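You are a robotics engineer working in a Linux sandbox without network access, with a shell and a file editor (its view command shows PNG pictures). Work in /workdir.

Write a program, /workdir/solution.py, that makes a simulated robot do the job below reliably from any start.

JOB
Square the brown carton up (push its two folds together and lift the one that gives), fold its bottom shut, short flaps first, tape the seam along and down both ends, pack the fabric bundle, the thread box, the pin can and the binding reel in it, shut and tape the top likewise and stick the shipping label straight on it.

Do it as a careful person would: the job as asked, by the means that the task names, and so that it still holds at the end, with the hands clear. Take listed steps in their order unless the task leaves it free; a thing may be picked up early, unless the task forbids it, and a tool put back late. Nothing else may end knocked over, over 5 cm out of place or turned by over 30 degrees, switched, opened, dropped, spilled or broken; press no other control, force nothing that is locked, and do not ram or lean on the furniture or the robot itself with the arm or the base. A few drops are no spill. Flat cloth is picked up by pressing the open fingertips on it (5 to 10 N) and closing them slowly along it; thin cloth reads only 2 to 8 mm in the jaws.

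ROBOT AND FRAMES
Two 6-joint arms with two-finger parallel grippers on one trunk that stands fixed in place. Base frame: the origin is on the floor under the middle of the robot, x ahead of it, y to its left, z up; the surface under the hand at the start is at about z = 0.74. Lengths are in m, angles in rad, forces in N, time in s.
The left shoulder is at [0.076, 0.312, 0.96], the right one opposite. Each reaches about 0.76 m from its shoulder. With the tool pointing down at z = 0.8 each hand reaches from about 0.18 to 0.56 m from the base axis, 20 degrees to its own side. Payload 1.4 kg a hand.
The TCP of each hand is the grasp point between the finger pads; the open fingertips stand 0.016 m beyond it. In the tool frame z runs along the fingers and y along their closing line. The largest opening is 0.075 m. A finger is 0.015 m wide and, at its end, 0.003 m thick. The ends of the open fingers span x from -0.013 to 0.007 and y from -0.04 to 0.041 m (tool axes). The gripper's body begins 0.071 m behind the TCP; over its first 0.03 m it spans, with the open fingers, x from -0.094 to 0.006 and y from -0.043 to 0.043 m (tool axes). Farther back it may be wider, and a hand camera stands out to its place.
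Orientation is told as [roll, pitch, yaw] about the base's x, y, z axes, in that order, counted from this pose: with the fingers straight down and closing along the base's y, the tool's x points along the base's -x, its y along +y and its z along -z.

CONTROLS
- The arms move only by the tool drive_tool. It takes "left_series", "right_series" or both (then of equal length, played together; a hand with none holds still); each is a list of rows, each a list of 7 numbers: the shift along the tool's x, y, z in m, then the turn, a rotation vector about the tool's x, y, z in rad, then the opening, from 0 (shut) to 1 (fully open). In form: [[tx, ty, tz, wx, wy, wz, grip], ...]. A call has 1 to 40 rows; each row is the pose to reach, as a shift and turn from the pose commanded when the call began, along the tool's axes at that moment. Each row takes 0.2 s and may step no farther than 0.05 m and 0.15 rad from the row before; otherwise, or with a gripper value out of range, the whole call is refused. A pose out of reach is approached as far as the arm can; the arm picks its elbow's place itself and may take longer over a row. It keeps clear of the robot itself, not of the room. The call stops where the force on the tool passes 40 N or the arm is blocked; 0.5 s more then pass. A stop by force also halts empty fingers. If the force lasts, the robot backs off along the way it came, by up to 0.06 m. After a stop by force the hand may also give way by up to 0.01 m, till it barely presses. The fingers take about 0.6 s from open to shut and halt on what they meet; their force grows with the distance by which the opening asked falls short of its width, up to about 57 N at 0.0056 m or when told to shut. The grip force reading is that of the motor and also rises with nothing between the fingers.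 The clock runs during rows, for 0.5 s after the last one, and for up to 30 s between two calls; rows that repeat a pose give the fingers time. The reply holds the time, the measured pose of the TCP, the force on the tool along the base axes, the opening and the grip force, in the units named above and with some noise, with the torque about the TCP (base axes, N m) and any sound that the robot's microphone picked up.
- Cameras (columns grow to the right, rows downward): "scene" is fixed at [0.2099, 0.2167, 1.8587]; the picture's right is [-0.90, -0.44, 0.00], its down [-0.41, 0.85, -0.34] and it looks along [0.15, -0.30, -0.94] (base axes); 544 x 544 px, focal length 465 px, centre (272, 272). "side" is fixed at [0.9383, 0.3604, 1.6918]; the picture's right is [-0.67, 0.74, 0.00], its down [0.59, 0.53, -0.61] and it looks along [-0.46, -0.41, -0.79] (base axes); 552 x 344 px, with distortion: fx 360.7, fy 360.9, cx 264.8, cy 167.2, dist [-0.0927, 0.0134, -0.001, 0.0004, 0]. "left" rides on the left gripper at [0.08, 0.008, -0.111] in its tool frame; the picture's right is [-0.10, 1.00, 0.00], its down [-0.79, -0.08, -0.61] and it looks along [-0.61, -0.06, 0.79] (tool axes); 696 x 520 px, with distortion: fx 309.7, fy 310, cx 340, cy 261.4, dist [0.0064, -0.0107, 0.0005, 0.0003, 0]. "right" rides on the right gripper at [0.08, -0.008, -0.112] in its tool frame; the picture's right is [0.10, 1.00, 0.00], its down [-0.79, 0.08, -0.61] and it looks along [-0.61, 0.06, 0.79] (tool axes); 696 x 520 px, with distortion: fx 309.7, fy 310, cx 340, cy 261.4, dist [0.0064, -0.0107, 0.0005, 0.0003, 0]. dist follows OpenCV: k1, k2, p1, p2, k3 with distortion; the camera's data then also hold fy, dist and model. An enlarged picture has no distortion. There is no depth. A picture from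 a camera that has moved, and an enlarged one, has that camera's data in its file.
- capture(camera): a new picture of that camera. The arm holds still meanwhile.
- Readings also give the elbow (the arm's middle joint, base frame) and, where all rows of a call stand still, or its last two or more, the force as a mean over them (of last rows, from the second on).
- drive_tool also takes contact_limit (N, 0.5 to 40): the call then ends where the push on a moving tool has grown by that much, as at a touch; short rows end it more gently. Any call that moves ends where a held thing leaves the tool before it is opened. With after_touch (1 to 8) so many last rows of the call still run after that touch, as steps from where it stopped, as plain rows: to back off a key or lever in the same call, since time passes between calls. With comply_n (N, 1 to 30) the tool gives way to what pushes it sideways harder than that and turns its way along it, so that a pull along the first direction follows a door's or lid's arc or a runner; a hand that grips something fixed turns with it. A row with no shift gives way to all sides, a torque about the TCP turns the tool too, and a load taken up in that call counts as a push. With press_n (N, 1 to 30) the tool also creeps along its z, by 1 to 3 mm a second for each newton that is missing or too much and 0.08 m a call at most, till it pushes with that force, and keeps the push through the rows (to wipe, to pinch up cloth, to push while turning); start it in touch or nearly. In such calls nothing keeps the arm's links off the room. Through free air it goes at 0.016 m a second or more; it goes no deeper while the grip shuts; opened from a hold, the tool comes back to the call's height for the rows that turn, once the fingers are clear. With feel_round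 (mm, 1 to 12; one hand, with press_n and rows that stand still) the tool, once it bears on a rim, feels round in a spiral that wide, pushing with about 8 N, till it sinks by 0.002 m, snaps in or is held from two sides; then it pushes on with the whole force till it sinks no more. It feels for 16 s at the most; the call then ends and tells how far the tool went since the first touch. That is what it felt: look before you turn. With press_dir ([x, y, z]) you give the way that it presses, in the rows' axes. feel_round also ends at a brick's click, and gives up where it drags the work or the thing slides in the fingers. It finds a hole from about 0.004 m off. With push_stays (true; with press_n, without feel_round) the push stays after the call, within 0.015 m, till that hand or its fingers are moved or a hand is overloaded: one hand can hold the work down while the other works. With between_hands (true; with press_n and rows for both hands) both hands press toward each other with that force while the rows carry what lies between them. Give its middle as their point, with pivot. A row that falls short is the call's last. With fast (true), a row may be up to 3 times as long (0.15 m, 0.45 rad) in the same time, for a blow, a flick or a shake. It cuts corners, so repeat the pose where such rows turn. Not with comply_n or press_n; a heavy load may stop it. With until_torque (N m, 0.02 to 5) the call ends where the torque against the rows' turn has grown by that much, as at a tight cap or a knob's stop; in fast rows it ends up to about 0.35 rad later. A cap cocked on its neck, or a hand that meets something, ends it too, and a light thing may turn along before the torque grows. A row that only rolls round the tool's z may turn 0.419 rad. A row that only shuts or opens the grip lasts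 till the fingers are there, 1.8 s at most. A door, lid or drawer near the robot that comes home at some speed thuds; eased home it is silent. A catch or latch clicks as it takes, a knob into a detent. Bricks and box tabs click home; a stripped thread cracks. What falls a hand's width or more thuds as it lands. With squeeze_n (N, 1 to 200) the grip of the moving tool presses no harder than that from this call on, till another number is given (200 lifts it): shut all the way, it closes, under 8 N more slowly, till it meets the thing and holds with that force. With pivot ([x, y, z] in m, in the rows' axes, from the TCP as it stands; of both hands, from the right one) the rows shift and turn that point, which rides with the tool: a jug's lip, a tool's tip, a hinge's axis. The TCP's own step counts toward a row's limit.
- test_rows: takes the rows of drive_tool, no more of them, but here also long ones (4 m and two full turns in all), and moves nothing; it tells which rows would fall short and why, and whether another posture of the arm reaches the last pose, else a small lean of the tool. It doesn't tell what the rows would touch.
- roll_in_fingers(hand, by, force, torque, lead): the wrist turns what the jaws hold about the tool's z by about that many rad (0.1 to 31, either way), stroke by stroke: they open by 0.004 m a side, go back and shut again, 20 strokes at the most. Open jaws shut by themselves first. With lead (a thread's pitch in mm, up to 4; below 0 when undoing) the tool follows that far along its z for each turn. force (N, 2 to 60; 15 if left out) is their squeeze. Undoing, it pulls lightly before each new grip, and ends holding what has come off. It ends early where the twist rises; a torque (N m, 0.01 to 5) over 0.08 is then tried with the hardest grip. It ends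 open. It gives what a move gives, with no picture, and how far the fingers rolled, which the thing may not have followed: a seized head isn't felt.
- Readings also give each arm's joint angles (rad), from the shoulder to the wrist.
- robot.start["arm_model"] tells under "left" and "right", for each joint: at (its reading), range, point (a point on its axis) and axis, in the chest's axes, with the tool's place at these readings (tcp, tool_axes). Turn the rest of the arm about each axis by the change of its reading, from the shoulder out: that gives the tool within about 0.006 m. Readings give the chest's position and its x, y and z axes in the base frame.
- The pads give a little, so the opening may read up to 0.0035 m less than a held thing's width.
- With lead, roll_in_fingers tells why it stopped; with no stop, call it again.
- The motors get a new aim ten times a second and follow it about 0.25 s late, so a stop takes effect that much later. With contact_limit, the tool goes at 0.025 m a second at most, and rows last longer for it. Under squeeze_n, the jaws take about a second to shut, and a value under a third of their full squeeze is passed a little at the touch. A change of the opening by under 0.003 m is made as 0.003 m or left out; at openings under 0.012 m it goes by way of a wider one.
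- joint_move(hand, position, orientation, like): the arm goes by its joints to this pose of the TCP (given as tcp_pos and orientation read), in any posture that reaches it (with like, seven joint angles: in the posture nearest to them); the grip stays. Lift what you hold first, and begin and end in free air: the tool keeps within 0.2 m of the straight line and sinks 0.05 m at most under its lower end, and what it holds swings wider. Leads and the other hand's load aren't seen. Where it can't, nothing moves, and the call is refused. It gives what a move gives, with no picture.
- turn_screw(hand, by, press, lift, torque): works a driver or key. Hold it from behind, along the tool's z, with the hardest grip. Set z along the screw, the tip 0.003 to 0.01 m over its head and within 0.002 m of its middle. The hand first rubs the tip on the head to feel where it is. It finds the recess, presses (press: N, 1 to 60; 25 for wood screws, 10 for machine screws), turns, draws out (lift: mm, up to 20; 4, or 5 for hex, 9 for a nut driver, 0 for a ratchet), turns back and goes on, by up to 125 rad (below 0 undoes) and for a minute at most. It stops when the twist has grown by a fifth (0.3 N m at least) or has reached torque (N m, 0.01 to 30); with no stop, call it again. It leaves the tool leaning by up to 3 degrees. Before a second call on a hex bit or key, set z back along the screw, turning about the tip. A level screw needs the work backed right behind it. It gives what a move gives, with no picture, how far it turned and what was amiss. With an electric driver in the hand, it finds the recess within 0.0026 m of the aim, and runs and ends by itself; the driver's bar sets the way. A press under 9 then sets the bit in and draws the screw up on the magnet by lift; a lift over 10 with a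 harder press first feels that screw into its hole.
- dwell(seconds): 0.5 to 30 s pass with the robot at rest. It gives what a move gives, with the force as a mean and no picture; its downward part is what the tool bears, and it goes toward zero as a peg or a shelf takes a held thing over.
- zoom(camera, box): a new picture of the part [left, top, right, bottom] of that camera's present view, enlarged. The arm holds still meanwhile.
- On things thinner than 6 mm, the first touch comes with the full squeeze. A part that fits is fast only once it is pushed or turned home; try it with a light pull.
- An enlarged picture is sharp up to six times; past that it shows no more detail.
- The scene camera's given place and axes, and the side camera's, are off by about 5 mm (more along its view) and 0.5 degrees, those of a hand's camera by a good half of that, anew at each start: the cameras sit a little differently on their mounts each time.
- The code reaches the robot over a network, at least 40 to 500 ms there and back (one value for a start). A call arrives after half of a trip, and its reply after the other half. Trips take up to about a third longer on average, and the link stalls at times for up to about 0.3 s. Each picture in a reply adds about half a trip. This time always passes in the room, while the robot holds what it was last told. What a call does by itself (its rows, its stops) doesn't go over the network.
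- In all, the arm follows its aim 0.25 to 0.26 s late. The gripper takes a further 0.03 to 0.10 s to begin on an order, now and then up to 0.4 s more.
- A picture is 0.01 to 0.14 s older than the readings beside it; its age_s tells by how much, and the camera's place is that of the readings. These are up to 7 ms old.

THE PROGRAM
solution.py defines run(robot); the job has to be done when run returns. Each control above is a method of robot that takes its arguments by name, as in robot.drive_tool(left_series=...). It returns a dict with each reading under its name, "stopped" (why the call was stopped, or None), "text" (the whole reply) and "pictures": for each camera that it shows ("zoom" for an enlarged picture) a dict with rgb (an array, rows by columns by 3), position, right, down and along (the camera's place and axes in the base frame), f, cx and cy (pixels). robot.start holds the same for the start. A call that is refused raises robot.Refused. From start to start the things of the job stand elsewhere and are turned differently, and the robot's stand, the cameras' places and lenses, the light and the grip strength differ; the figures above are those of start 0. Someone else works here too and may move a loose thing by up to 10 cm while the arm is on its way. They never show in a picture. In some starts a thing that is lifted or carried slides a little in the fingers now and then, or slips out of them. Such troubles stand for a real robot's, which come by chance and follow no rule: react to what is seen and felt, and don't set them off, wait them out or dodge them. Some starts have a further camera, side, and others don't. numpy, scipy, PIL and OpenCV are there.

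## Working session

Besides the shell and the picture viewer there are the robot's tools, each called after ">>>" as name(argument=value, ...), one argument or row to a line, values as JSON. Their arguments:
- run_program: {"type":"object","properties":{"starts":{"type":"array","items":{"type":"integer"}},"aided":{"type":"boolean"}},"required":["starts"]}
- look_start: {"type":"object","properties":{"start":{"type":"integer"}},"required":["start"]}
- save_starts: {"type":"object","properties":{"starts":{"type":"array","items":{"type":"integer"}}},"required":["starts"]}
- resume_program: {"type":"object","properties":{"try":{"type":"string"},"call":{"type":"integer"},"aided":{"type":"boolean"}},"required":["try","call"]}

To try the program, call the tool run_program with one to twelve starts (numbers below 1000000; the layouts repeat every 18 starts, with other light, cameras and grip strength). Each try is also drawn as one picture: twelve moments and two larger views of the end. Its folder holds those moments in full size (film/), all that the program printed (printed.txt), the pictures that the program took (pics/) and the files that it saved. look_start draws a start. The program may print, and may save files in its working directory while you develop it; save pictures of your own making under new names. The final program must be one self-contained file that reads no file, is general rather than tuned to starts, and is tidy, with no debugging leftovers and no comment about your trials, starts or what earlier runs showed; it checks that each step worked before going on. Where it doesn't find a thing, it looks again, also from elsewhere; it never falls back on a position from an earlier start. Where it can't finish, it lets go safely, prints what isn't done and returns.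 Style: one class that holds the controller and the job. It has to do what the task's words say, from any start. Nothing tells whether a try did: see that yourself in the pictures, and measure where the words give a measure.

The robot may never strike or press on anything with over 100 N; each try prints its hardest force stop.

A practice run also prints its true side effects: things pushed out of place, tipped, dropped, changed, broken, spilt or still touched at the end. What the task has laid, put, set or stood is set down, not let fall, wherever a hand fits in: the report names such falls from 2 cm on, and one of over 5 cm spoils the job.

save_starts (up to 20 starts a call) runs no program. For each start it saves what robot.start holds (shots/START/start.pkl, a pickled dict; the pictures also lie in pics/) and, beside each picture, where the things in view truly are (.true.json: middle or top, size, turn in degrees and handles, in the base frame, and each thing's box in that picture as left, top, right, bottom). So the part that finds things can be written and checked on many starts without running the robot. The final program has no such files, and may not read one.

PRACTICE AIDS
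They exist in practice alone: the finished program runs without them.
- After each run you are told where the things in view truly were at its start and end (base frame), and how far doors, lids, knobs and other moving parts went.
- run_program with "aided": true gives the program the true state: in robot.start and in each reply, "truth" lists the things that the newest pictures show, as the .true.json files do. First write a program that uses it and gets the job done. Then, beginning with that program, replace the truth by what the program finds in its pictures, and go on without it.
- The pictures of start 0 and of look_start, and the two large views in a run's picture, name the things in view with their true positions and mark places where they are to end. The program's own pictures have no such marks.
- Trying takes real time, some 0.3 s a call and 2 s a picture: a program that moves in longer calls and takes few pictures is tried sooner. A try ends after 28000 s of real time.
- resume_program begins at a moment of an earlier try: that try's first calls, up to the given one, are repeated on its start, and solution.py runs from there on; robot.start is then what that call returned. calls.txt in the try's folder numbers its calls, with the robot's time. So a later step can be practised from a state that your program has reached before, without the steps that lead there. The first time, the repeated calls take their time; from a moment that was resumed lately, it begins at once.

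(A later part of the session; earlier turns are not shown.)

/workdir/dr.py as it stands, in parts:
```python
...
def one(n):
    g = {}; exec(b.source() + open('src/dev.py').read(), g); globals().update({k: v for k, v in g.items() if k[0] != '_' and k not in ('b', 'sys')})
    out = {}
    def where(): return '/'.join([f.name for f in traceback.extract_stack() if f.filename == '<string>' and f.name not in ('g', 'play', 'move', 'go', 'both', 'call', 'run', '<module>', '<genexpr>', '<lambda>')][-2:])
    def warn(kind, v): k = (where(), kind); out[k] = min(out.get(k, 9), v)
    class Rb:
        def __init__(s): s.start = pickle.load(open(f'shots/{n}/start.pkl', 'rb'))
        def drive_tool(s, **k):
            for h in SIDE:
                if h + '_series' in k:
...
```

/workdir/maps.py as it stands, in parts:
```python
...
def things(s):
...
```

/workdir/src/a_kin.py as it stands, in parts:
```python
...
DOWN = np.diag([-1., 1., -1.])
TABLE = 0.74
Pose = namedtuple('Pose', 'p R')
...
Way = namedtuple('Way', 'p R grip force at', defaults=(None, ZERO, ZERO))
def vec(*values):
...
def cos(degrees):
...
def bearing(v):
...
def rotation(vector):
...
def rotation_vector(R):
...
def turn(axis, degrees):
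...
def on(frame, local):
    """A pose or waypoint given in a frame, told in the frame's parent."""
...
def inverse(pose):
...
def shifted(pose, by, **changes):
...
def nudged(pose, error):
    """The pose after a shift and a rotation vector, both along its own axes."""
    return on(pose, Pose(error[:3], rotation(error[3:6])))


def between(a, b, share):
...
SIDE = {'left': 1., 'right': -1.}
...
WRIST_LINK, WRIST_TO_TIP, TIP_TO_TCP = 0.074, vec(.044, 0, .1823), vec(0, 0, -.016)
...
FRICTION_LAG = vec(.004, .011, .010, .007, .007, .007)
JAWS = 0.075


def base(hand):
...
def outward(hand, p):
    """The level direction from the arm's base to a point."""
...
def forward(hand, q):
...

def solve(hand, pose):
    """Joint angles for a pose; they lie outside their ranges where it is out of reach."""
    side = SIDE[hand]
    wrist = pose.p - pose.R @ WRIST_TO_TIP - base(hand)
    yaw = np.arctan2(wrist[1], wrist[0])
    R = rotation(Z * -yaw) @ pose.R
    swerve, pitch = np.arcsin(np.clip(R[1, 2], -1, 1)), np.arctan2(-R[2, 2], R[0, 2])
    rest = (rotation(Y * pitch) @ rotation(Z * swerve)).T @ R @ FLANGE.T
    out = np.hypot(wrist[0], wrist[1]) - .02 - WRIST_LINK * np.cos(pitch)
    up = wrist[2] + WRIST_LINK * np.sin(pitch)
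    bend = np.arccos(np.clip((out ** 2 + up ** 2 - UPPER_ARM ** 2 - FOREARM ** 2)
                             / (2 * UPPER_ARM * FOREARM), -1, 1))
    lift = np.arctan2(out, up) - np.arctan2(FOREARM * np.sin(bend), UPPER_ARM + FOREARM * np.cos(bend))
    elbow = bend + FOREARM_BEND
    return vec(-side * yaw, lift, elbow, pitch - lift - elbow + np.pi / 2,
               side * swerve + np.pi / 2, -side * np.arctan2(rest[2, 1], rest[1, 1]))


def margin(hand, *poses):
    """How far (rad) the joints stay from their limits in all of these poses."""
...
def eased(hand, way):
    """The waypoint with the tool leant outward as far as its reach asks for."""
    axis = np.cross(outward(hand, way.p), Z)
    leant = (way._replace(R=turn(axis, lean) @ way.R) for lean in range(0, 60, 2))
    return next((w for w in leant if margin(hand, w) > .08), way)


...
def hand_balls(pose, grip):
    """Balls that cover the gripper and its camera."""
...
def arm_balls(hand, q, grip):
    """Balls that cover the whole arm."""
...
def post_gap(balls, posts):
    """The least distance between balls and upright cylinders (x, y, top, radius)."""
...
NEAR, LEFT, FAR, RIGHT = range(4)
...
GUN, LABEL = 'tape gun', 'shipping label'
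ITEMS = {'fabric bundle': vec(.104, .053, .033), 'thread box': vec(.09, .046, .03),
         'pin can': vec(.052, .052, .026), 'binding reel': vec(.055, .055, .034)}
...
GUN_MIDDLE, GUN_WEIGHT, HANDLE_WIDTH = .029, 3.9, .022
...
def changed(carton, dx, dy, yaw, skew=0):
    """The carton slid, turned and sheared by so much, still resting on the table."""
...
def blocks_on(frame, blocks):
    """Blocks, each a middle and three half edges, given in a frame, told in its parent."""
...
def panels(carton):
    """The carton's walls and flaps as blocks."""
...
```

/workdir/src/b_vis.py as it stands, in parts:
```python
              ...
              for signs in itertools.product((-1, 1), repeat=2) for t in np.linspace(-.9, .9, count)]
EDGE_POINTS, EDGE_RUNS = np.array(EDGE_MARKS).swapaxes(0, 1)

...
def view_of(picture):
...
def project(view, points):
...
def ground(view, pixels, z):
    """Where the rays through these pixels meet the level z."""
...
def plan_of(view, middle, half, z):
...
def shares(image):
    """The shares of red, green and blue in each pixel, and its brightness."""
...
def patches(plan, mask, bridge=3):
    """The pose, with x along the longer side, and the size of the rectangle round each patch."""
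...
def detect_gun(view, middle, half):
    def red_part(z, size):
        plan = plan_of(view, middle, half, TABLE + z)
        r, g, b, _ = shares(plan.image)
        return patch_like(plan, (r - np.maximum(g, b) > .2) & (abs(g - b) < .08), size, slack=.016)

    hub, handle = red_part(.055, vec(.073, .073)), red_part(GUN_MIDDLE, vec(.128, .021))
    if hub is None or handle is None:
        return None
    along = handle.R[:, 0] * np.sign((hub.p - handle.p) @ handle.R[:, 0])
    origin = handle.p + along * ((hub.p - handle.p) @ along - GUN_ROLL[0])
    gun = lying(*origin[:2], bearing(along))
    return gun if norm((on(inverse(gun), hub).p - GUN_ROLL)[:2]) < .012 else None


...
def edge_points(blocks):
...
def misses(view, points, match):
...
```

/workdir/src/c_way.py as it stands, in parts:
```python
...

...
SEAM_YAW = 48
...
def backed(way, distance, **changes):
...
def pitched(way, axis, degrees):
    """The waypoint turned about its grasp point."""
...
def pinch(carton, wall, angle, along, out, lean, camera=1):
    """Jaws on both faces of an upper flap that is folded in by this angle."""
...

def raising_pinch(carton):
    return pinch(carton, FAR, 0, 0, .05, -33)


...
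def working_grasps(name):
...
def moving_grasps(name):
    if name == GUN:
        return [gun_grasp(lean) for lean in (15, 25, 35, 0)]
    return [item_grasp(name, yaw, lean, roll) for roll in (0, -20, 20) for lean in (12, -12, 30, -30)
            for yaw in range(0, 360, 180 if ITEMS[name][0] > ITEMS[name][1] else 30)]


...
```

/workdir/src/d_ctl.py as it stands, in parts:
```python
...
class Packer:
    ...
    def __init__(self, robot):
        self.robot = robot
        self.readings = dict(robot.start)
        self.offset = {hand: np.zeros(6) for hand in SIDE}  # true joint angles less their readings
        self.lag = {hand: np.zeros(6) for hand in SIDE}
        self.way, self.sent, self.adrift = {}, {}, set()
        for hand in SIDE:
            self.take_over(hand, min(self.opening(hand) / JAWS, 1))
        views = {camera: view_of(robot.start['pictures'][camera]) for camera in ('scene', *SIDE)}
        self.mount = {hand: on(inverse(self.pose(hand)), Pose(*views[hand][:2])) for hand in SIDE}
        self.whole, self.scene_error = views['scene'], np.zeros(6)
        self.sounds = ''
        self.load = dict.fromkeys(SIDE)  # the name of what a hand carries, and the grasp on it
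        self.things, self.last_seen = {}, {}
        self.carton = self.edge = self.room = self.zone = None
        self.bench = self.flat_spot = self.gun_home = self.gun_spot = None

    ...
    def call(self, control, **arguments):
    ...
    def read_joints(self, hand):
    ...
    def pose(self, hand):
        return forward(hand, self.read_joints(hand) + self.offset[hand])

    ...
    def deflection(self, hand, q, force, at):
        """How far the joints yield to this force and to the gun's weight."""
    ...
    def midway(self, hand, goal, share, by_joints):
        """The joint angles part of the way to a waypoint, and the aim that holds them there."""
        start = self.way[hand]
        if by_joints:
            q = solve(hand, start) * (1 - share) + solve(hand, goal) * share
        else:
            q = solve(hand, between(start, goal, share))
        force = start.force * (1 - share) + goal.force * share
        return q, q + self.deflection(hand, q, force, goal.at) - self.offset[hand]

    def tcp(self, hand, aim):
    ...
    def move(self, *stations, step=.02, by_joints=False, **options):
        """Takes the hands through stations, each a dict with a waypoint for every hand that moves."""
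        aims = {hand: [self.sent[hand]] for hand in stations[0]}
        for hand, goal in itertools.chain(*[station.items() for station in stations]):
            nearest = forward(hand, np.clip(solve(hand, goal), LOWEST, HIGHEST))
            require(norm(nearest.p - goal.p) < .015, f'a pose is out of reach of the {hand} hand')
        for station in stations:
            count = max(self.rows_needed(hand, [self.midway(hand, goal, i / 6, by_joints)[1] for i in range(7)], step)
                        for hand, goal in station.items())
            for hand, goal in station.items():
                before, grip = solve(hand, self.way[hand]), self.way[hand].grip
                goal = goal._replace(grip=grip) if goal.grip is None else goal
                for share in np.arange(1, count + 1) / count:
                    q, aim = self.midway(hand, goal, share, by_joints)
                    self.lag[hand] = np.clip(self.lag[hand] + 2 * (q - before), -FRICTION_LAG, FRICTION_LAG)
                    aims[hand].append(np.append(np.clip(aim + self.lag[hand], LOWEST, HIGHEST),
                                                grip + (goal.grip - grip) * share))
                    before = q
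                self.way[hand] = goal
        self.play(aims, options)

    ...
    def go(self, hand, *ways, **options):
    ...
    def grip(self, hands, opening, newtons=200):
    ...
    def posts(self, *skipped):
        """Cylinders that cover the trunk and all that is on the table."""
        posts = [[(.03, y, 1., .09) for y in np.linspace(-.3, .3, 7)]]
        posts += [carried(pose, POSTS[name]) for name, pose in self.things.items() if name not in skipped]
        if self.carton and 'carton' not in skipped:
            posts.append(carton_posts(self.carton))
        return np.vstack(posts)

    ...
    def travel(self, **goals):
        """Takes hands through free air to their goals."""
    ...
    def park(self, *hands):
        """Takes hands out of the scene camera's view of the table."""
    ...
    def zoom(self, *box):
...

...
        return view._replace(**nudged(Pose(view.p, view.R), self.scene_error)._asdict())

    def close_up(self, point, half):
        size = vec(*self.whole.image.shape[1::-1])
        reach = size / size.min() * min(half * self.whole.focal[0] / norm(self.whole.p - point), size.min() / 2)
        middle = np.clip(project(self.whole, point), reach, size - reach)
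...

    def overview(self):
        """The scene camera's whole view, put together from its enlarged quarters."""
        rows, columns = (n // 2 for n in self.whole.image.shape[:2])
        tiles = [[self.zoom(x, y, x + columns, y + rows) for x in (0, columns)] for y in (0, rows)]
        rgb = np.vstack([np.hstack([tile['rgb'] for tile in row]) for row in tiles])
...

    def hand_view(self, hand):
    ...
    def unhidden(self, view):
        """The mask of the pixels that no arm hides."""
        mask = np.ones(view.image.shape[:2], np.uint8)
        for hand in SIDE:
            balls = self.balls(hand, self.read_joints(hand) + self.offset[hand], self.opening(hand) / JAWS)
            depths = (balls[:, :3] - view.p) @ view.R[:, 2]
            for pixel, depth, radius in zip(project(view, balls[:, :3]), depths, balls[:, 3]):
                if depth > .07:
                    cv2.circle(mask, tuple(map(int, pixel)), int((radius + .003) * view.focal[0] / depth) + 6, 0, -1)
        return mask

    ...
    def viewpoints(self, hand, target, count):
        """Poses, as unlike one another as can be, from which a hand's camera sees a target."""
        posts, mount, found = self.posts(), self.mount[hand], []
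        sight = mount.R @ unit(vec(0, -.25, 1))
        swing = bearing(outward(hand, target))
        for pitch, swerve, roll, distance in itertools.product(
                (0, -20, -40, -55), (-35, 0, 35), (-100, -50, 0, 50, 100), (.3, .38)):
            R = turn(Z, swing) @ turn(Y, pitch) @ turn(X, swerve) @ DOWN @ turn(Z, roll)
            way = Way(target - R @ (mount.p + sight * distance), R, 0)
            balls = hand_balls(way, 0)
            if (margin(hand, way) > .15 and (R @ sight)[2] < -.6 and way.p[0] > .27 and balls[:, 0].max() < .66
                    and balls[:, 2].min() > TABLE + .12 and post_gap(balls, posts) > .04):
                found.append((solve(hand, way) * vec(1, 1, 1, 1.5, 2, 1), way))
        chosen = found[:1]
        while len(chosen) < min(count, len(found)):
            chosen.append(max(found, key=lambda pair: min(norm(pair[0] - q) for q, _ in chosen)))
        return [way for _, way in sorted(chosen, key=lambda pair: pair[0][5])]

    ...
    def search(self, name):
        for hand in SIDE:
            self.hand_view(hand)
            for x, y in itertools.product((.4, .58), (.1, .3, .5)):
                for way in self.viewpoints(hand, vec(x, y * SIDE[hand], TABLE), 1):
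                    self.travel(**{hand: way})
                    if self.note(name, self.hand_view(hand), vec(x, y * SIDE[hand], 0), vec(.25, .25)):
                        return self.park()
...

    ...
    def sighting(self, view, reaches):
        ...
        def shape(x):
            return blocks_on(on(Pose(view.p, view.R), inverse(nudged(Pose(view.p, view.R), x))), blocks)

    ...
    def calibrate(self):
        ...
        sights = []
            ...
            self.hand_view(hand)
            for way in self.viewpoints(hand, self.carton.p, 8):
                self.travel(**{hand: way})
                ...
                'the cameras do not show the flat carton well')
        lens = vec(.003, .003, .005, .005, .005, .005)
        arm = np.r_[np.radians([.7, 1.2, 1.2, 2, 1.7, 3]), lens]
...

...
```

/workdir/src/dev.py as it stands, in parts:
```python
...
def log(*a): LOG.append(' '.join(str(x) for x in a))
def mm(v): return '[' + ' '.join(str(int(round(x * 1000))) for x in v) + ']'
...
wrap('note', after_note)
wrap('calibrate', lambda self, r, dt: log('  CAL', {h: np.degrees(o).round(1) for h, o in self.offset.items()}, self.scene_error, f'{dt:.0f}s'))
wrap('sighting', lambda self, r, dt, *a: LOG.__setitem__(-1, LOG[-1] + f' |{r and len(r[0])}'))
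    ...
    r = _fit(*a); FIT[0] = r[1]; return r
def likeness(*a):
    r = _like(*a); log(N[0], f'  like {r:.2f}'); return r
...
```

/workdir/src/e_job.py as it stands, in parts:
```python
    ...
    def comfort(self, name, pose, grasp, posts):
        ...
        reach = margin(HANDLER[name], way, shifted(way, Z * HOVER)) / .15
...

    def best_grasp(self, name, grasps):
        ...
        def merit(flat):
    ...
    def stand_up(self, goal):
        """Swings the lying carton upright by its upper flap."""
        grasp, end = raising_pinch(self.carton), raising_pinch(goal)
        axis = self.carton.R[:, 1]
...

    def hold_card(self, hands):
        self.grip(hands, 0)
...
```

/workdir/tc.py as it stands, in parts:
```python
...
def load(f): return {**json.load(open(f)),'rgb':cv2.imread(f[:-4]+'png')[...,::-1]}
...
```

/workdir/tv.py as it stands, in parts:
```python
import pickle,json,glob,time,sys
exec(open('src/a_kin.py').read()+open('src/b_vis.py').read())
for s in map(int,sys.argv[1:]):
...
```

```bash
cd /workdir; python3 - <<'E'
s=open('src/a_kin.py').read()
s=s.replace('''def solve(hand, pose):''','''def truly(hand, q, error):
    """The fingertips' pose at these readings, given the errors of the joints, the base and the tool."""
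    pose = forward(hand, q + error[:6])
    return shifted(pose, error[6:9] + pose.R @ error[9:12])


def solve(hand, pose):''')
open('src/a_kin.py','w').write(s)

s=open('src/b_vis.py').read()
s=s.replace('''def likeness(''','''def fingertips(views, expected):
    """The pixels of the dark fingers' tips, which stay in place in all of a hand's views."""
    light, tips = np.percentile([view.image[..., 0] for view in views], 85, axis=0), []
    for left, top in expected.round().astype(int) - 18:
        window = light[top:top + 37, left:left + 37]
        dark = np.argwhere(window <= (window.min() + window[0].mean()) / 2)
        tips.append(dark[dark[:, 0] <= dark[0, 0] + 1].mean(0)[::-1] + (left, top - 1))
    return np.array(tips)


def likeness(''')
s=s.replace('''EDGE_POINTS, EDGE_RUNS =''','''OPEN_TIPS = np.array([(.007, -.039, .001), (.007, .039, .001)])
EDGE_POINTS, EDGE_RUNS =''')
open('src/b_vis.py','w').write(s)

s=open('src/d_ctl.py').read()
s=s.replace("        self.offset = {hand: np.zeros(6) for hand in SIDE}  # true joint angles less their readings\n","        self.arm_error = {hand: np.zeros(12) for hand in SIDE}\n")
s=s.replace("return forward(hand, self.read_joints(hand) + self.offset[hand])","return truly(hand, self.read_joints(hand), self.arm_error[hand])")
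s=s.replace('''        start = self.way[hand]
        if by_joints:
            q = solve(hand, start) * (1 - share) + solve(hand, goal) * share
        else:
            q = solve(hand, between(start, goal, share))
        force = start.force * (1 - share) + goal.force * share
        return q, q + self.deflection(hand, q, force, goal.at) - self.offset[hand]
''','''        start, error = self.way[hand], self.arm_error[hand]
        if by_joints:
            pose = forward(hand, solve(hand, start) * (1 - share) + solve(hand, goal) * share)
        else:
            pose = between(start, goal, share)
        q = solve(hand, shifted(pose, -error[6:9] - pose.R @ error[9:]))
        force = start.force * (1 - share) + goal.force * share
        return q, q + self.deflection(hand, q, force, goal.at) - error[:6]
''')
s=s.replace("before, grip = solve(hand, self.way[hand]), self.way[hand].grip","before, grip = self.midway(hand, goal, 0, False)[0], self.way[hand].grip")
s=s.replace("self.balls(hand, self.read_joints(hand) + self.offset[hand], self","self.balls(hand, solve(hand, self.pose(hand)), self")
s=s.replace("""            way = Way(target - R @ (mount.p + sight * distance), R, 0)
            balls = hand_balls(way, 0)""","""            way = Way(target - R @ (mount.p + sight * distance), R, 1)
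            balls = hand_balls(way, 1)""")
s=s.replace("""        for hand in SIDE:
            self.hand_view(hand)
            for x, y in""","""        for hand in sorted(SIDE, key=lambda hand: hand != HANDLER[name]):
            for x, y in""")
s=s.replace("""            self.hand_view(hand)
            for way in self.viewpoints(hand, self.carton.p, 8):""","""            for way in self.viewpoints(hand, self.carton.p, 8):""")
a=s.index("        lens = vec(.003, .003, .005")
s=s[:a]+'''        lens = vec(.002, .002, .004, .005, .005, .005)
        arm = np.r_[np.radians([.7, 1, 1.2, 2, 1.7, 3]), [.005] * 3, [.004] * 3, lens]
        spread = np.r_[.1, .1, 20, lens * 2, arm, arm]
        own = {hand: [view._replace(**self.mount[hand]._asdict()) for h, _, view, _ in sights if h == hand]
               for hand in SIDE}
        tips = {hand: fingertips(views, project(views[0], OPEN_TIPS)) for hand, views in own.items()}

        def errors(x):
            arms = dict(zip(SIDE, np.split(x[9:], 2)))
            points = edge_points(panels(changed(self.carton, *x[:3])))
            pixels = [misses(nudged(scene, x[3:9]), points, scene_match) / 3]
            cameras = {hand: nudged(own[hand][0], arms[hand][12:]) for hand in SIDE}
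            pixels += [misses(on(truly(hand, q, arms[hand]), cameras[hand]), points, match) / 3
                       for hand, q, _, match in sights]
            pixels += [(project(cameras[hand], OPEN_TIPS) - tips[hand]).ravel() for hand in SIDE]
            return np.r_[np.concatenate(pixels), x / spread]

        x = least_squares(errors, np.zeros(len(spread)), x_scale=spread, max_nfev=20).x
        self.scene_error = x[3:9]
        for hand, error in zip(SIDE, np.split(x[9:], 2)):
            self.arm_error[hand], self.mount[hand] = error[:12], nudged(self.mount[hand], error[12:])
'''
s=s.replace('''    def scene_view(self, picture):
        view = view_of(picture)
        return view._replace(**nudged(Pose(view.p, view.R), self.scene_error)._asdict())

''','')
s=s.replace("return self.scene_view(self.zoom(*(middle - reach), *(middle + reach)))","return nudged(view_of(self.zoom(*(middle - reach), *(middle + reach))), self.scene_error)")
s=s.replace("return self.scene_view({**tiles[0][0], 'rgb': rgb})","return nudged(view_of({**tiles[0][0], 'rgb': rgb}), self.scene_error)")
s=s.replace("blocks_on(on(Pose(view.p, view.R), inverse(nudged(Pose(view.p, view.R), x))), blocks)","blocks_on(on(view, inverse(nudged(view, x))), blocks)")
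open('src/d_ctl.py','w').write(s)
s=open('src/a_kin.py').read()
s=s.replace("    return on(pose, Pose(error[:3], rotation(error[3:6])))","    return shifted(pose, pose.R @ error[:3], R=pose.R @ rotation(error[3:6]))")
open('src/a_kin.py','w').write(s)
s=open('src/c_way.py').read()
s=s.replace("HANDLER = {'fabric bundle': 'left', 'thread box': 'left', 'pin can': 'right', 'binding reel': 'right', GUN: 'right'}","HANDLER = {'fabric bundle': 'left', 'thread box': 'left', LABEL: 'left',\n           'pin can': 'right', 'binding reel': 'right', GUN: 'right'}")
open('src/c_way.py','w').write(s)
s=open('src/dev.py').read()
s=s.replace("{h: np.degrees(o).round(1) for h, o in self.offset.items()}","*[f'{np.degrees(o[:6]).round(1)}{mm(o[6:])}' for o in self.arm_error.values()]")
open('src/dev.py','w').write(s)
E
cat > tg.py <<'E'
from tc import *
fs=sorted(glob.glob('runs/061_start0/pics/*zoom.json'))[:4]; t=[load(f) for f in fs]
v=view_of({**t[0],'rgb':np.vstack([np.hstack([t[0]['rgb'],t[1]['rgb']]),np.hstack([t[2]['rgb'],t[3]['rgb']])])})
for z in (.055,GUN_MIDDLE):
    plan=plan_of(v,vec(.5,0,0),vec(.35,.7),TABLE+z); r,g,b,_=shares(plan.image)
    print([(p.p[:2]*1000,round(bearing(p.R[:,0])),s*1000) for p,s in patches(plan,(r-np.maximum(g,b)>.2)&(abs(g-b)<.08))])
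cv2.imwrite('v/a.png',(v.image[...,::-1]*200).clip(0,255)[:700,300:])
E
python3 tg.py; OMP_NUM_THREADS=1 python3 dr.py 'make_room;open_carton;erect;square' 0 3 5 15
```

```text
[(array([ 439.1, -351.3]), 2, array([130.6,  39.6])), (array([ 566.5, -335.5]), 90, array([72., 72.]))]
[(array([ 444.7, -366.3]), 4, array([133.4,  40.1])), (array([ 575.1, -349.1]), 82, array([74.8, 74.2]))]
  ZONE flat [440 -40] bench [455 -20] edge [0.284 0.14 ]
  SPOT tape gun [400 -480] -90 4s
  SPOT fabric bundle [580 400] -60 1s
  SPOT tape gun [400 -480] -90 3s
0: 175s open_carton margin left j6 -0.196; travel/route there is no free way for the right hand 0.000; stand_up/travel a pose is out of reach of the right hand 0.000; stand_up/travel margin right j4 -0.368; stand_up/travel trunk right -0.051; erect/stand_up a pose is out of reach of the right hand 0.000; erect/stand_up margin right j4 -0.135; erect/stand_up trunk right -0.045; hold_card/grip a pose is out of reach of the right hand 0.000; hold_card/grip margin right j4 -0.135; hold_card/grip trunk right -0.018
  ZONE flat [430 -40] bench [455 -70] edge [0.323 0.26 ]
  SPOT tape gun [380 -520] 30 3s
  SPOT fabric bundle [540 240] 90 1s
  SPOT thread box [480 360] 60 1s
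  SPOT tape gun [380 -520] 30 3s
3: 193s drag/travel trunk left 0.009; slide_flat/drag trunk left 0.007; open_carton margin left j6 -0.209; travel/route there is no free way for the right hand 0.000; stand_up/travel a pose is out of reach of the right hand 0.000; stand_up/travel margin right j4 -0.433; stand_up/travel trunk right -0.056; erect/stand_up a pose is out of reach of the right hand 0.000; erect/stand_up margin right j4 -0.168; erect/stand_up trunk right -0.051; hold_card/grip a pose is out of reach of the right hand 0.000; hold_card/grip margin right j4 -0.168; hold_card/grip trunk right -0.025
  ZONE flat [480 10] bench [455 -20] edge [ 0.362 -0.07 ]
  SPOT tape gun [540 -420] 50 3s
  SPOT pin can [560 -500] 90 1s
  SPOT tape gun [520 -420] 50 3s
5: 173s open_carton margin left j6 -0.059; stand_up/travel trunk right -0.027; erect/stand_up trunk right -0.010; erect/stand_up margin right j4 -0.013
  ZONE flat [460 -90] bench [455 -20] edge [0.296 0.22 ]
  SPOT tape gun [440 -520] -110 3s
  SPOT fabric bundle [440 300] 60 1s
  SPOT thread box [560 340] 120 1s
  SPOT tape gun [440 -520] -110 3s
15: 202s relocate/pick the fabric bundle cannot be grasped where it lies 0.000; pick/travel a pose is out of reach of the left hand 0.000; pick/travel margin left j3 -0.100; relocate/pick a pose is out of reach of the left hand 0.000; relocate/pick margin left j3 -0.100; relocate/pick feeder left -0.019; pick/grip a pose is out of reach of the left hand 0.000; pick/grip margin left j3 -0.100; pick/grip feeder left -0.019; relocate/pick the thread box cannot be grasped where it lies 0.000; pick/travel feeder left 0.007; open_carton margin left j6 -0.250; open_carton a pose is out of reach of the left hand 0.000; open_carton trunk left 0.010; travel/route there is no free way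 for the right hand 0.000; stand_up/travel a pose is out of reach of the right hand 0.000; stand_up/travel margin right j4 -0.788; stand_up/travel trunk right -0.062; erect/stand_up a pose is out of reach of the right hand 0.000; erect/stand_up margin right j4 -0.243; erect/stand_up trunk right -0.044; hold_card/grip a pose is out of reach of the right hand 0.000; hold_card/grip margin right j4 -0.243; hold_card/grip trunk right -0.003[ WARN:0@0.516] global loadsave.cpp:1063 imwrite_ Unsupported depth image for selected encoder is fallbacked to CV_8U.
```

View /workdir/v/a.png

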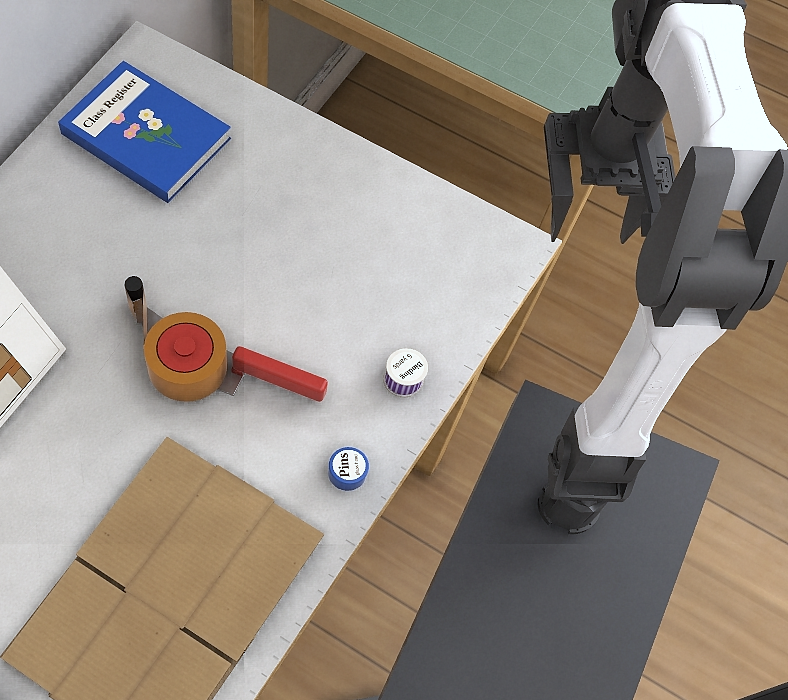

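```bash
cd /workdir; sed -i 's/red_part(GUN_MIDDLE, vec(.128, .021))/red_part(GUN_MIDDLE, vec(.13, .03))/; s/(abs(g - b) < .08), size, slack=.016)/(abs(g - b) < .08), size, slack=.018)/' src/b_vis.py
cat > tg.py <<'E'
from tc import *
o=[]
for n in (15,3,0):
    v=view_of(pickle.load(open(f'shots/{n}/start.pkl','rb'))['pictures']['scene'])
    if n!=15:
        t=[load(f) for f in sorted(glob.glob(f'runs/061_start{n}/pics/*zoom.json'))[:4]]
        v=view_of({**t[0],'rgb':np.vstack([np.hstack([t[0]['rgb'],t[1]['rgb']]),np.hstack([t[2]['rgb'],t[3]['rgb']])])})
    im=(plan_of(v,vec(.4,0,0),vec(.4,.6),.74).image[::-1,::-1,::-1]*200).clip(0,255).astype(np.uint8); o.append(cv2.resize(im,None,fx=.5,fy=.5,interpolation=cv2.INTER_AREA)); print(n,v.p*1000)
    if n==0: print([ground(v,vec(825,380),z)*1000 for z in (.7,.8,.9)],[ground(v,vec(870,515),z)*1000 for z in (.8,.85,.9)])
cv2.imwrite('v/a.png',np.hstack(o[:2]))
T={x['name']:x for f in glob.glob(f'shots/15/pics/*.true.json') for x in json.load(open(f))['things']}
print([(k,T[k]['centre'],T[k]['yaw']) for k in ITEMS if k in T])
E
python3 tg.py
```

```text
15 [ 177.7  180.  1856.1]
3 [ 292.5    4.7 1874.1]
0 [ 209.9  216.7 1858.7]
[array([ 141.5, -548.6,  700. ]), array([ 147.4, -482.6,  800. ]), array([ 153.3, -416.5,  900. ])] [array([  33.1, -330.5,  800. ]), array([  41.4, -304.6,  850. ]), array([  49.8, -278.8,  900. ])]
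[('fabric bundle', [0.628, 0.018, 0.756], 80.0), ('thread box', [0.497, 0.188, 0.755], -108.0), ('pin can', [0.3, -0.307, 0.753], -102.0), ('binding reel', [0.244, -0.455, 0.757], 177.0)]
```

View /workdir/v/a.png

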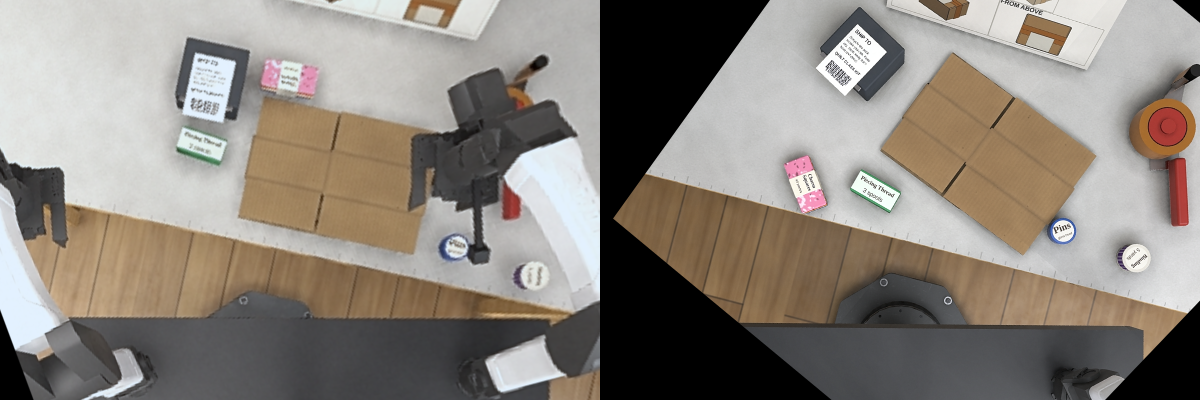

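```bash
cd /workdir; python3 - <<'E'
s=open('src/d_ctl.py').read()
s=s.replace("posts = [[(.03, y, 1., .09) for y in np.linspace(-.3, .3, 7)]]","posts = [TRUNK]")
open('src/d_ctl.py','w').write(s)
s=open('src/a_kin.py').read()
s=s.replace("JAWS = 0.075\n","JAWS = 0.075\nTRUNK = np.array([(.095, y, .893, .07) for y in np.linspace(-.37, .37, 17)])\n")
s=s.replace('''    """The waypoint with the tool leant outward as far as its reach asks for."""
    axis = np.cross(outward(hand, way.p), Z)
    leant = (way._replace(R=turn(axis, lean) @ way.R) for lean in range(0, 60, 2))
    return next((w for w in leant if margin(hand, w) > .08), way)
''','''    """The waypoint with the tool leant outward, and rolled, as far as the arm's reach asks for."""
    for lean in range(0, 60, 2):
        leant = way._replace(R=turn(np.cross(outward(hand, way.p), Z), lean) @ way.R)
        roll = solve(hand, leant)[5]
        leant = leant._replace(R=leant.R @ rotation(Z * SIDE[hand] * (roll - np.clip(roll, -1.95, 1.95))))
        if margin(hand, leant) > .06:
            return leant
    return way
''')
open('src/a_kin.py','w').write(s)
s=open('src/c_way.py').read()
s=s.replace("for roll in (0, -20, 20) for lean in (12, -12, 30, -30)","for roll in (0, -15, 15, -30, 30) for lean in (12, -12, 30, -30)")
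s=s.replace('''def raising_pinch(carton):
    return pinch(carton, FAR, 0, 0, .05, -33)
''','''def raising(hand, carton, goal, lean, along):
    """Waypoints up to the upper flap of a lying carton, and on till the carton stands at the goal."""
    start, end = (pinch(c, FAR, 0, along, .05, lean * SIDE[hand], -SIDE[hand]) for c in (carton, goal))
    grasp = pitched(start, carton.R[:, 1], 22)._replace(grip=.7)
    return [backed(grasp, .065), grasp, shifted(pitched(start, carton.R[:, 1], 30), Z * .04),
            *[shifted(pitched(end, Y, angle - 90), vec(ahead, 0, up))
              for angle, ahead, up in ((50, -.03, .015), (80, 0, .03), (92, 0, .02), (92, 0, .003))], backed(end, .065)]
''')
open('src/c_way.py','w').write(s)
s=open('src/e_job.py').read()
a=s.index("        grasp, end = raising_pinch"); b=s.index("    def hold_card")
s=s[:a]+'''        def merit(choice):
            hand, ways = choice
            free = min(post_gap(arm_balls(hand, solve(hand, way), .7), self.posts('carton')) for way in ways[:2])
            return min(margin(hand, *ways), free * 10, .15)

        hand, ways = max(((hand, raising(hand, self.carton, goal, lean, along)) for hand in ('right', 'left')
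                          for lean in (33, 22, 45) for along in (-.06 * cos(goal.skew), 0, -.06)), key=merit)
        self.travel(**{hand: ways[0]})
        self.go(hand, ways[1], step=.015)
        self.hold_card([hand])
        self.go(hand, *ways[2:-1])
        self.carton = goal
        self.grip([hand], .5)
        self.go(hand, ways[-1])

'''+s[b:]
open('src/e_job.py','w').write(s)
E
rm /tmp/map*.pkl; export OMP_NUM_THREADS=1; Q=-q python3 dr.py 'make_room;open_carton;erect;square' | cut -c1-420
```

```text
0: 175s stand_up/travel trunk left -0.009; erect/stand_up trunk left -0.012; hold_card/grip trunk left -0.009; erect/stand_up a pose is out of reach of the left hand 0.000; erect/stand_up margin left j3 -0.100; stand_up/grip a pose is out of reach of the left hand 0.000; stand_up/grip margin left j3 -0.100
1: 171s stand_up/travel trunk right 0.003; erect/stand_up trunk right -0.001; hold_card/grip trunk right 0.001
2: 206s relocate/pick the thread box cannot be grasped where it lies 0.000; pick/travel a pose is out of reach of the left hand 0.000; pick/travel margin left j4 -0.130; pick/travel feeder left -0.004; relocate/pick a pose is out of reach of the left hand 0.000; relocate/pick margin left j3 -0.100; relocate/pick feeder left -0.024; pick/grip a pose is out of reach of the left hand 0.000; pick/grip margin left j3 -0.1
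3: 207s travel/route there is no free way for the right hand 0.000; stand_up/travel trunk right -0.013; erect/stand_up trunk right -0.016; hold_card/grip trunk right -0.013
4: 165s relocate/pick feeder left 0.001; stand_up/travel trunk right 0.003; erect/stand_up trunk right -0.002; hold_card/grip trunk right 0.000
5: 172s stand_up/travel trunk right 0.003; erect/stand_up trunk right -0.001; hold_card/grip trunk right 0.001
6: 166s stand_up/travel trunk left -0.001; erect/stand_up trunk left -0.003; hold_card/grip trunk left -0.003; erect/stand_up margin left j3 -0.013; erect/stand_up margin left j4 0.025
7: 189s stand_up/travel trunk right 0.003; erect/stand_up trunk right -0.001; hold_card/grip trunk right 0.001
8: 177s stand_up/travel trunk right 0.003; erect/stand_up trunk right -0.001; hold_card/grip trunk right 0.001
9: 177s open_carton/push margin left j6 0.005; stand_up/travel trunk left -0.000; erect/stand_up trunk left 0.000
10: 193s stand_up/travel trunk right 0.003; erect/stand_up trunk right -0.001; hold_card/grip trunk right 0.001
11: 206s stand_up/travel trunk right 0.003; erect/stand_up trunk right -0.001; hold_card/grip trunk right 0.001
12: 196s relocate/pick the thread box cannot be grasped where it lies 0.000; pick/travel a pose is out of reach of the left hand 0.000; pick/travel margin left j4 -0.120; pick/travel feeder left -0.012; relocate/pick feeder left -0.030; pick/grip feeder left -0.012; relocate/pick a pose is out of reach of the left hand 0.000; relocate/pick margin left j4 -0.120; stand_up/travel trunk right 0.003; erect/stand_up trunk
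13 unknown tape gun
13: 200s relocate/pick feeder left 0.001; stand_up/travel trunk right 0.003; erect/stand_up trunk right -0.001; hold_card/grip trunk right 0.001
14: 193s relocate/pick feeder left 0.010; stand_up/travel trunk right 0.003; erect/stand_up trunk right -0.001; hold_card/grip trunk right 0.001
15: 208s pick/travel margin left j4 -0.010; pick/travel feeder left -0.009; relocate/pick feeder left -0.022; pick/grip feeder left -0.004; relocate/pick margin left j4 -0.010; stand_up/travel trunk left -0.003; erect/stand_up trunk left -0.005; hold_card/grip trunk left -0.002; erect/stand_up margin left j3 -0.013; erect/stand_up margin left j4 0.025
16: 4s relocate/best_spot there is no room for the fabric bundle 0.000; EXC 1:], g, {'self': P})
                                    ~~~~^^^^^^^^^^^^^^^^^^^^^^^^^^^^^^^^^^^^^^^^^^^^^^^^^^^^^^^^^^^^^^^^^^^^^^^^^^^^^^^^^^^^^^^^^^^
  File "<string>", line 1, in <module>
  File "<string>", line 1262, in make_room
  File "<string>", line 1216, in relocate
  File "<string>", line 1389, in g
  File "<string>", line 1175, in best_spot
ValueError: max() iterable argument is empty
 0.000
17: 191s pick/travel margin left j4 -0.004; pick/travel feeder left -0.007; relocate/pick feeder left -0.026; pick/grip feeder left -0.003; relocate/pick margin left j4 -0.004; stand_up/travel trunk left -0.003; erect/stand_up trunk left -0.006; hold_card/grip trunk left -0.006; erect/stand_up margin left j3 -0.013; erect/stand_up margin left j4 0.025
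```

```bash
cd /workdir; python3 - <<'E'
s=open('src/c_way.py').read()
s=s.replace("for roll in (0, -15, 15, -30, 30) for lean in (12, -12, 30, -30)","for roll in (0, -15, 15, -30, 30) for lean in (12, -12, 30, -30, -45)")
open('src/c_way.py','w').write(s)
s=open('src/e_job.py').read()
s=s.replace("""        return reach if reach < 0 else min(reach, post_gap(hand_balls(way, way.grip), posts) / .01, 1)
""","""        if reach < 0:
            return -np.inf
        balls = hand_balls(way, way.grip)
        return min(reach, post_gap(balls, posts) / .01, ((balls[:, 2] - balls[:, 3]).min() - TABLE) / .004, 1)
""")
open('src/e_job.py','w').write(s)
E
cat > x1.py <<'E'
def probe(self):
    self.travel(right=Way(vec(.27,-.05,1.0),turn(Z,50)@DOWN,0))
    for x in (.13,.16,.175,.19):
        st=inverse(self.tcp('right',self.sent['right']))
        ps=[on(st,on(Pose(vec(x,-.05,z),turn(Z,50)@DOWN),Pose(TIP_TO_TCP,np.eye(3)))) for z in (1.,.93,.92,.91,.9,.89,.88,.87,.86,.85)]
        log(x,self.call('test_rows',right_series=[np.r_[p.p,rotation_vector(p.R),0].tolist() for p in ps])['text'][:330])
    self.park()
E
cat > /tmp/p.py <<'E'
for name in ITEMS:
    c,g=self.best_grasp(name,moving_grasps(name)); print(name,mm(self.things[name].p[:2]),round(c,2),(g.R[:,2]).round(2),round(self.best_grasp(name,working_grasps(name))[0],2),end=' | ')
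print()
E
export OMP_NUM_THREADS=1; Q=-q python3 dr.py '!exec(open("/tmp/p.py").read())' 2 4 12 13 15 16 17| cut -c1-420; python3 b.py '!probe(self);get_bearings;make_room;slide_flat;open_carton;erect;square' -x x1.py
```

```text
fabric bundle [464 296] 1 [-0.21  0.   -0.98] 1 | thread box [555 269] -1.19 [-0.21 -0.49 -0.85] -2.48 | pin can [441 -234] 1 [-0.21  0.   -0.98] 1 | binding reel [398 -366] 1 [-0.21  0.   -0.98] 1 | 
fabric bundle [423 330] 1 [-0.21  0.   -0.98] 1 | thread box [560 252] 0.01 [-0.21 -0.49 -0.85] -1.36 | pin can [378 -235] 1 [-0.18 -0.1  -0.98] 1 | binding reel [374 -350] 1 [-0.21  0.   -0.98] 1 | 
2: 3s 
4: 4s 
fabric bundle [452 316] 1 [-0.21  0.   -0.98] 1 | thread box [543 310] -0.84 [ 0.71 -0.35 -0.61] -2.05 | pin can [401 -249] 1 [ 0.1  -0.18 -0.98] 1 | binding reel [395 -336] 1 [-0.21  0.   -0.98] 1 | 
12: 3s 
fabric bundle [427 326] 1 [-0.21  0.   -0.98] 1 | thread box [510 288] -0.28 [ 0.5  -0.43 -0.75] -1.4 | pin can [340 -222] 1 [-0.18 -0.1  -0.98] 1 | binding reel [329 -363] 1 [-0.21  0.   -0.98] 1 | 
13: 3s 
fabric bundle [633 26] -0.1 [-0.21 -0.49 -0.85] -inf | thread box [503 196] -0.68 [ 0.71 -0.35 -0.61] -2.03 | pin can [297 -298] 1 [-0.21  0.   -0.98] 1 | binding reel [246 -451] 1 [-0.21  0.   -0.98] 1 | 
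15: 3s 
fabric bundle [419 290] 1 [-0.21  0.   -0.98] 1 | thread box [508 287] -0.77 [ 0.71 -0.35 -0.61] -2.02 | pin can [342 -224] 1 [-0.21  0.   -0.98] 1 | binding reel [334 -330] 1 [-0.21  0.   -0.98] 1 | 
16: 4s 
fabric bundle [392 315] 1 [ 0.21 -0.   -0.98] 1 | thread box [502 271] -0.23 [-0.71  0.35 -0.61] -1.72 | pin can [312 -202] 1 [-0.   -0.21 -0.98] 1 | binding reel [297 -307] 1 [-0.21  0.   -0.98] 1 | 
17: 4s 
built 1461 lines
```

>>> run_program(
  starts=[1],
  aided=true,
)

```text
start 1: the program ran to its end; ended at 289 s after 142 calls; force stops 0; side effects: none; picture: runs/062_start1/film.png
truly, at the start (base frame, m): brown carton middle [0.429, 0.179, 0.742], turned -57.0 degrees; fabric bundle middle [0.265, 0.421, 0.756], turned -73.0 degrees; brown carton inside top [0.397, 0.158, 0.821], turned -57.0 degrees; thread box middle [0.398, 0.448, 0.755], turned -110.0 degrees; pin can middle [0.427, -0.296, 0.753], turned -135.0 degrees; binding reel middle [0.397, -0.185, 0.757], turned 115.0 degrees; shipping label middle [0.538, 0.452, 0.815], turned -113.0 degrees; brown carton left wall middle [0.416, 0.199, 0.748], turned to 2.0 degrees (shut 90.0, open 0.0); brown carton left bottom flap middle [0.349, 0.156, 0.748], turned to 0.0 degrees (shut 90.0, open 0.0); brown carton front bottom flap middle [0.359, 0.134, 0.742], turned to 0.0 degrees (shut 90.0, open 0.0); brown carton back bottom flap middle [0.443, 0.003, 0.751], turned to 0.0 degrees (shut 90.0, open 0.0); brown carton left top flap middle [0.483, 0.242, 0.748], turned to 0.0 degrees (shut 90.0, open 0.0); brown carton right bottom flap middle [0.459, -0.015, 0.744], turned to -0.0 degrees (shut 90.0, open 0.0); brown carton front top flap middle [0.499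, 0.224, 0.742], turned to 0.0 degrees (shut 90.0, open 0.0); brown carton back wall middle [0.513, 0.048, 0.751], turned to 178.0 degrees (shut 90.0, open 0.0); label feeder middle [0.561, 0.441, 0.777], turned -113.0 degrees
truly, at the end (base frame, m): brown carton middle [0.37, -0.021, 0.862], turned -85.0 degrees; fabric bundle middle [0.265, 0.421, 0.756], turned -73.0 degrees; brown carton inside top [0.45, -0.015, 0.9], turned -85.0 degrees; thread box middle [0.398, 0.448, 0.755], turned -110.0 degrees; pin can middle [0.427, -0.296, 0.753], turned -135.0 degrees; binding reel middle [0.4, -0.382, 0.757], turned 115.0 degrees; shipping label middle [0.538, 0.452, 0.815], turned -113.0 degrees
truly, parts that move: brown carton left wall turns from 90 (shut) to 0 (open) degrees: 2 at the start, 2 to 135 on the way, 82.7 at the end; brown carton left bottom flap turns from 90 (shut) to 0 (open) degrees: 0 at the start, 0 to 7 on the way, 1.4 at the end; brown carton front bottom flap turns from 90 (shut) to 0 (open) degrees: 0 at the start, -1.9 to 0 on the way, -1.4 at the end; brown carton back bottom flap turns from 90 (shut) to 0 (open) degrees: 0 at the start, -7.8 to 0 on the way, -1.4 at the end; brown carton left top flap turns from 90 (shut) to 0 (open) degrees: 0 at the start, -1.3 to 0.1 on the way, -1.3 at the end; brown carton right bottom flap turns from 90 (shut) to 0 (open) degrees: -0 at the start, -1.6 to 4.8 on the way, -0.9 at the end; brown carton front top flap turns from 90 (shut) to 0 (open) degrees: 0 at the start, 0 to 0 on the way, 0 at the end; brown carton back wall turns from 90 (shut) to 0 (open) degrees: 178 at the start, 45 to 178 on the way, 97.3 at the end
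FAILED RuntimeError('the carton does not stay square')
```

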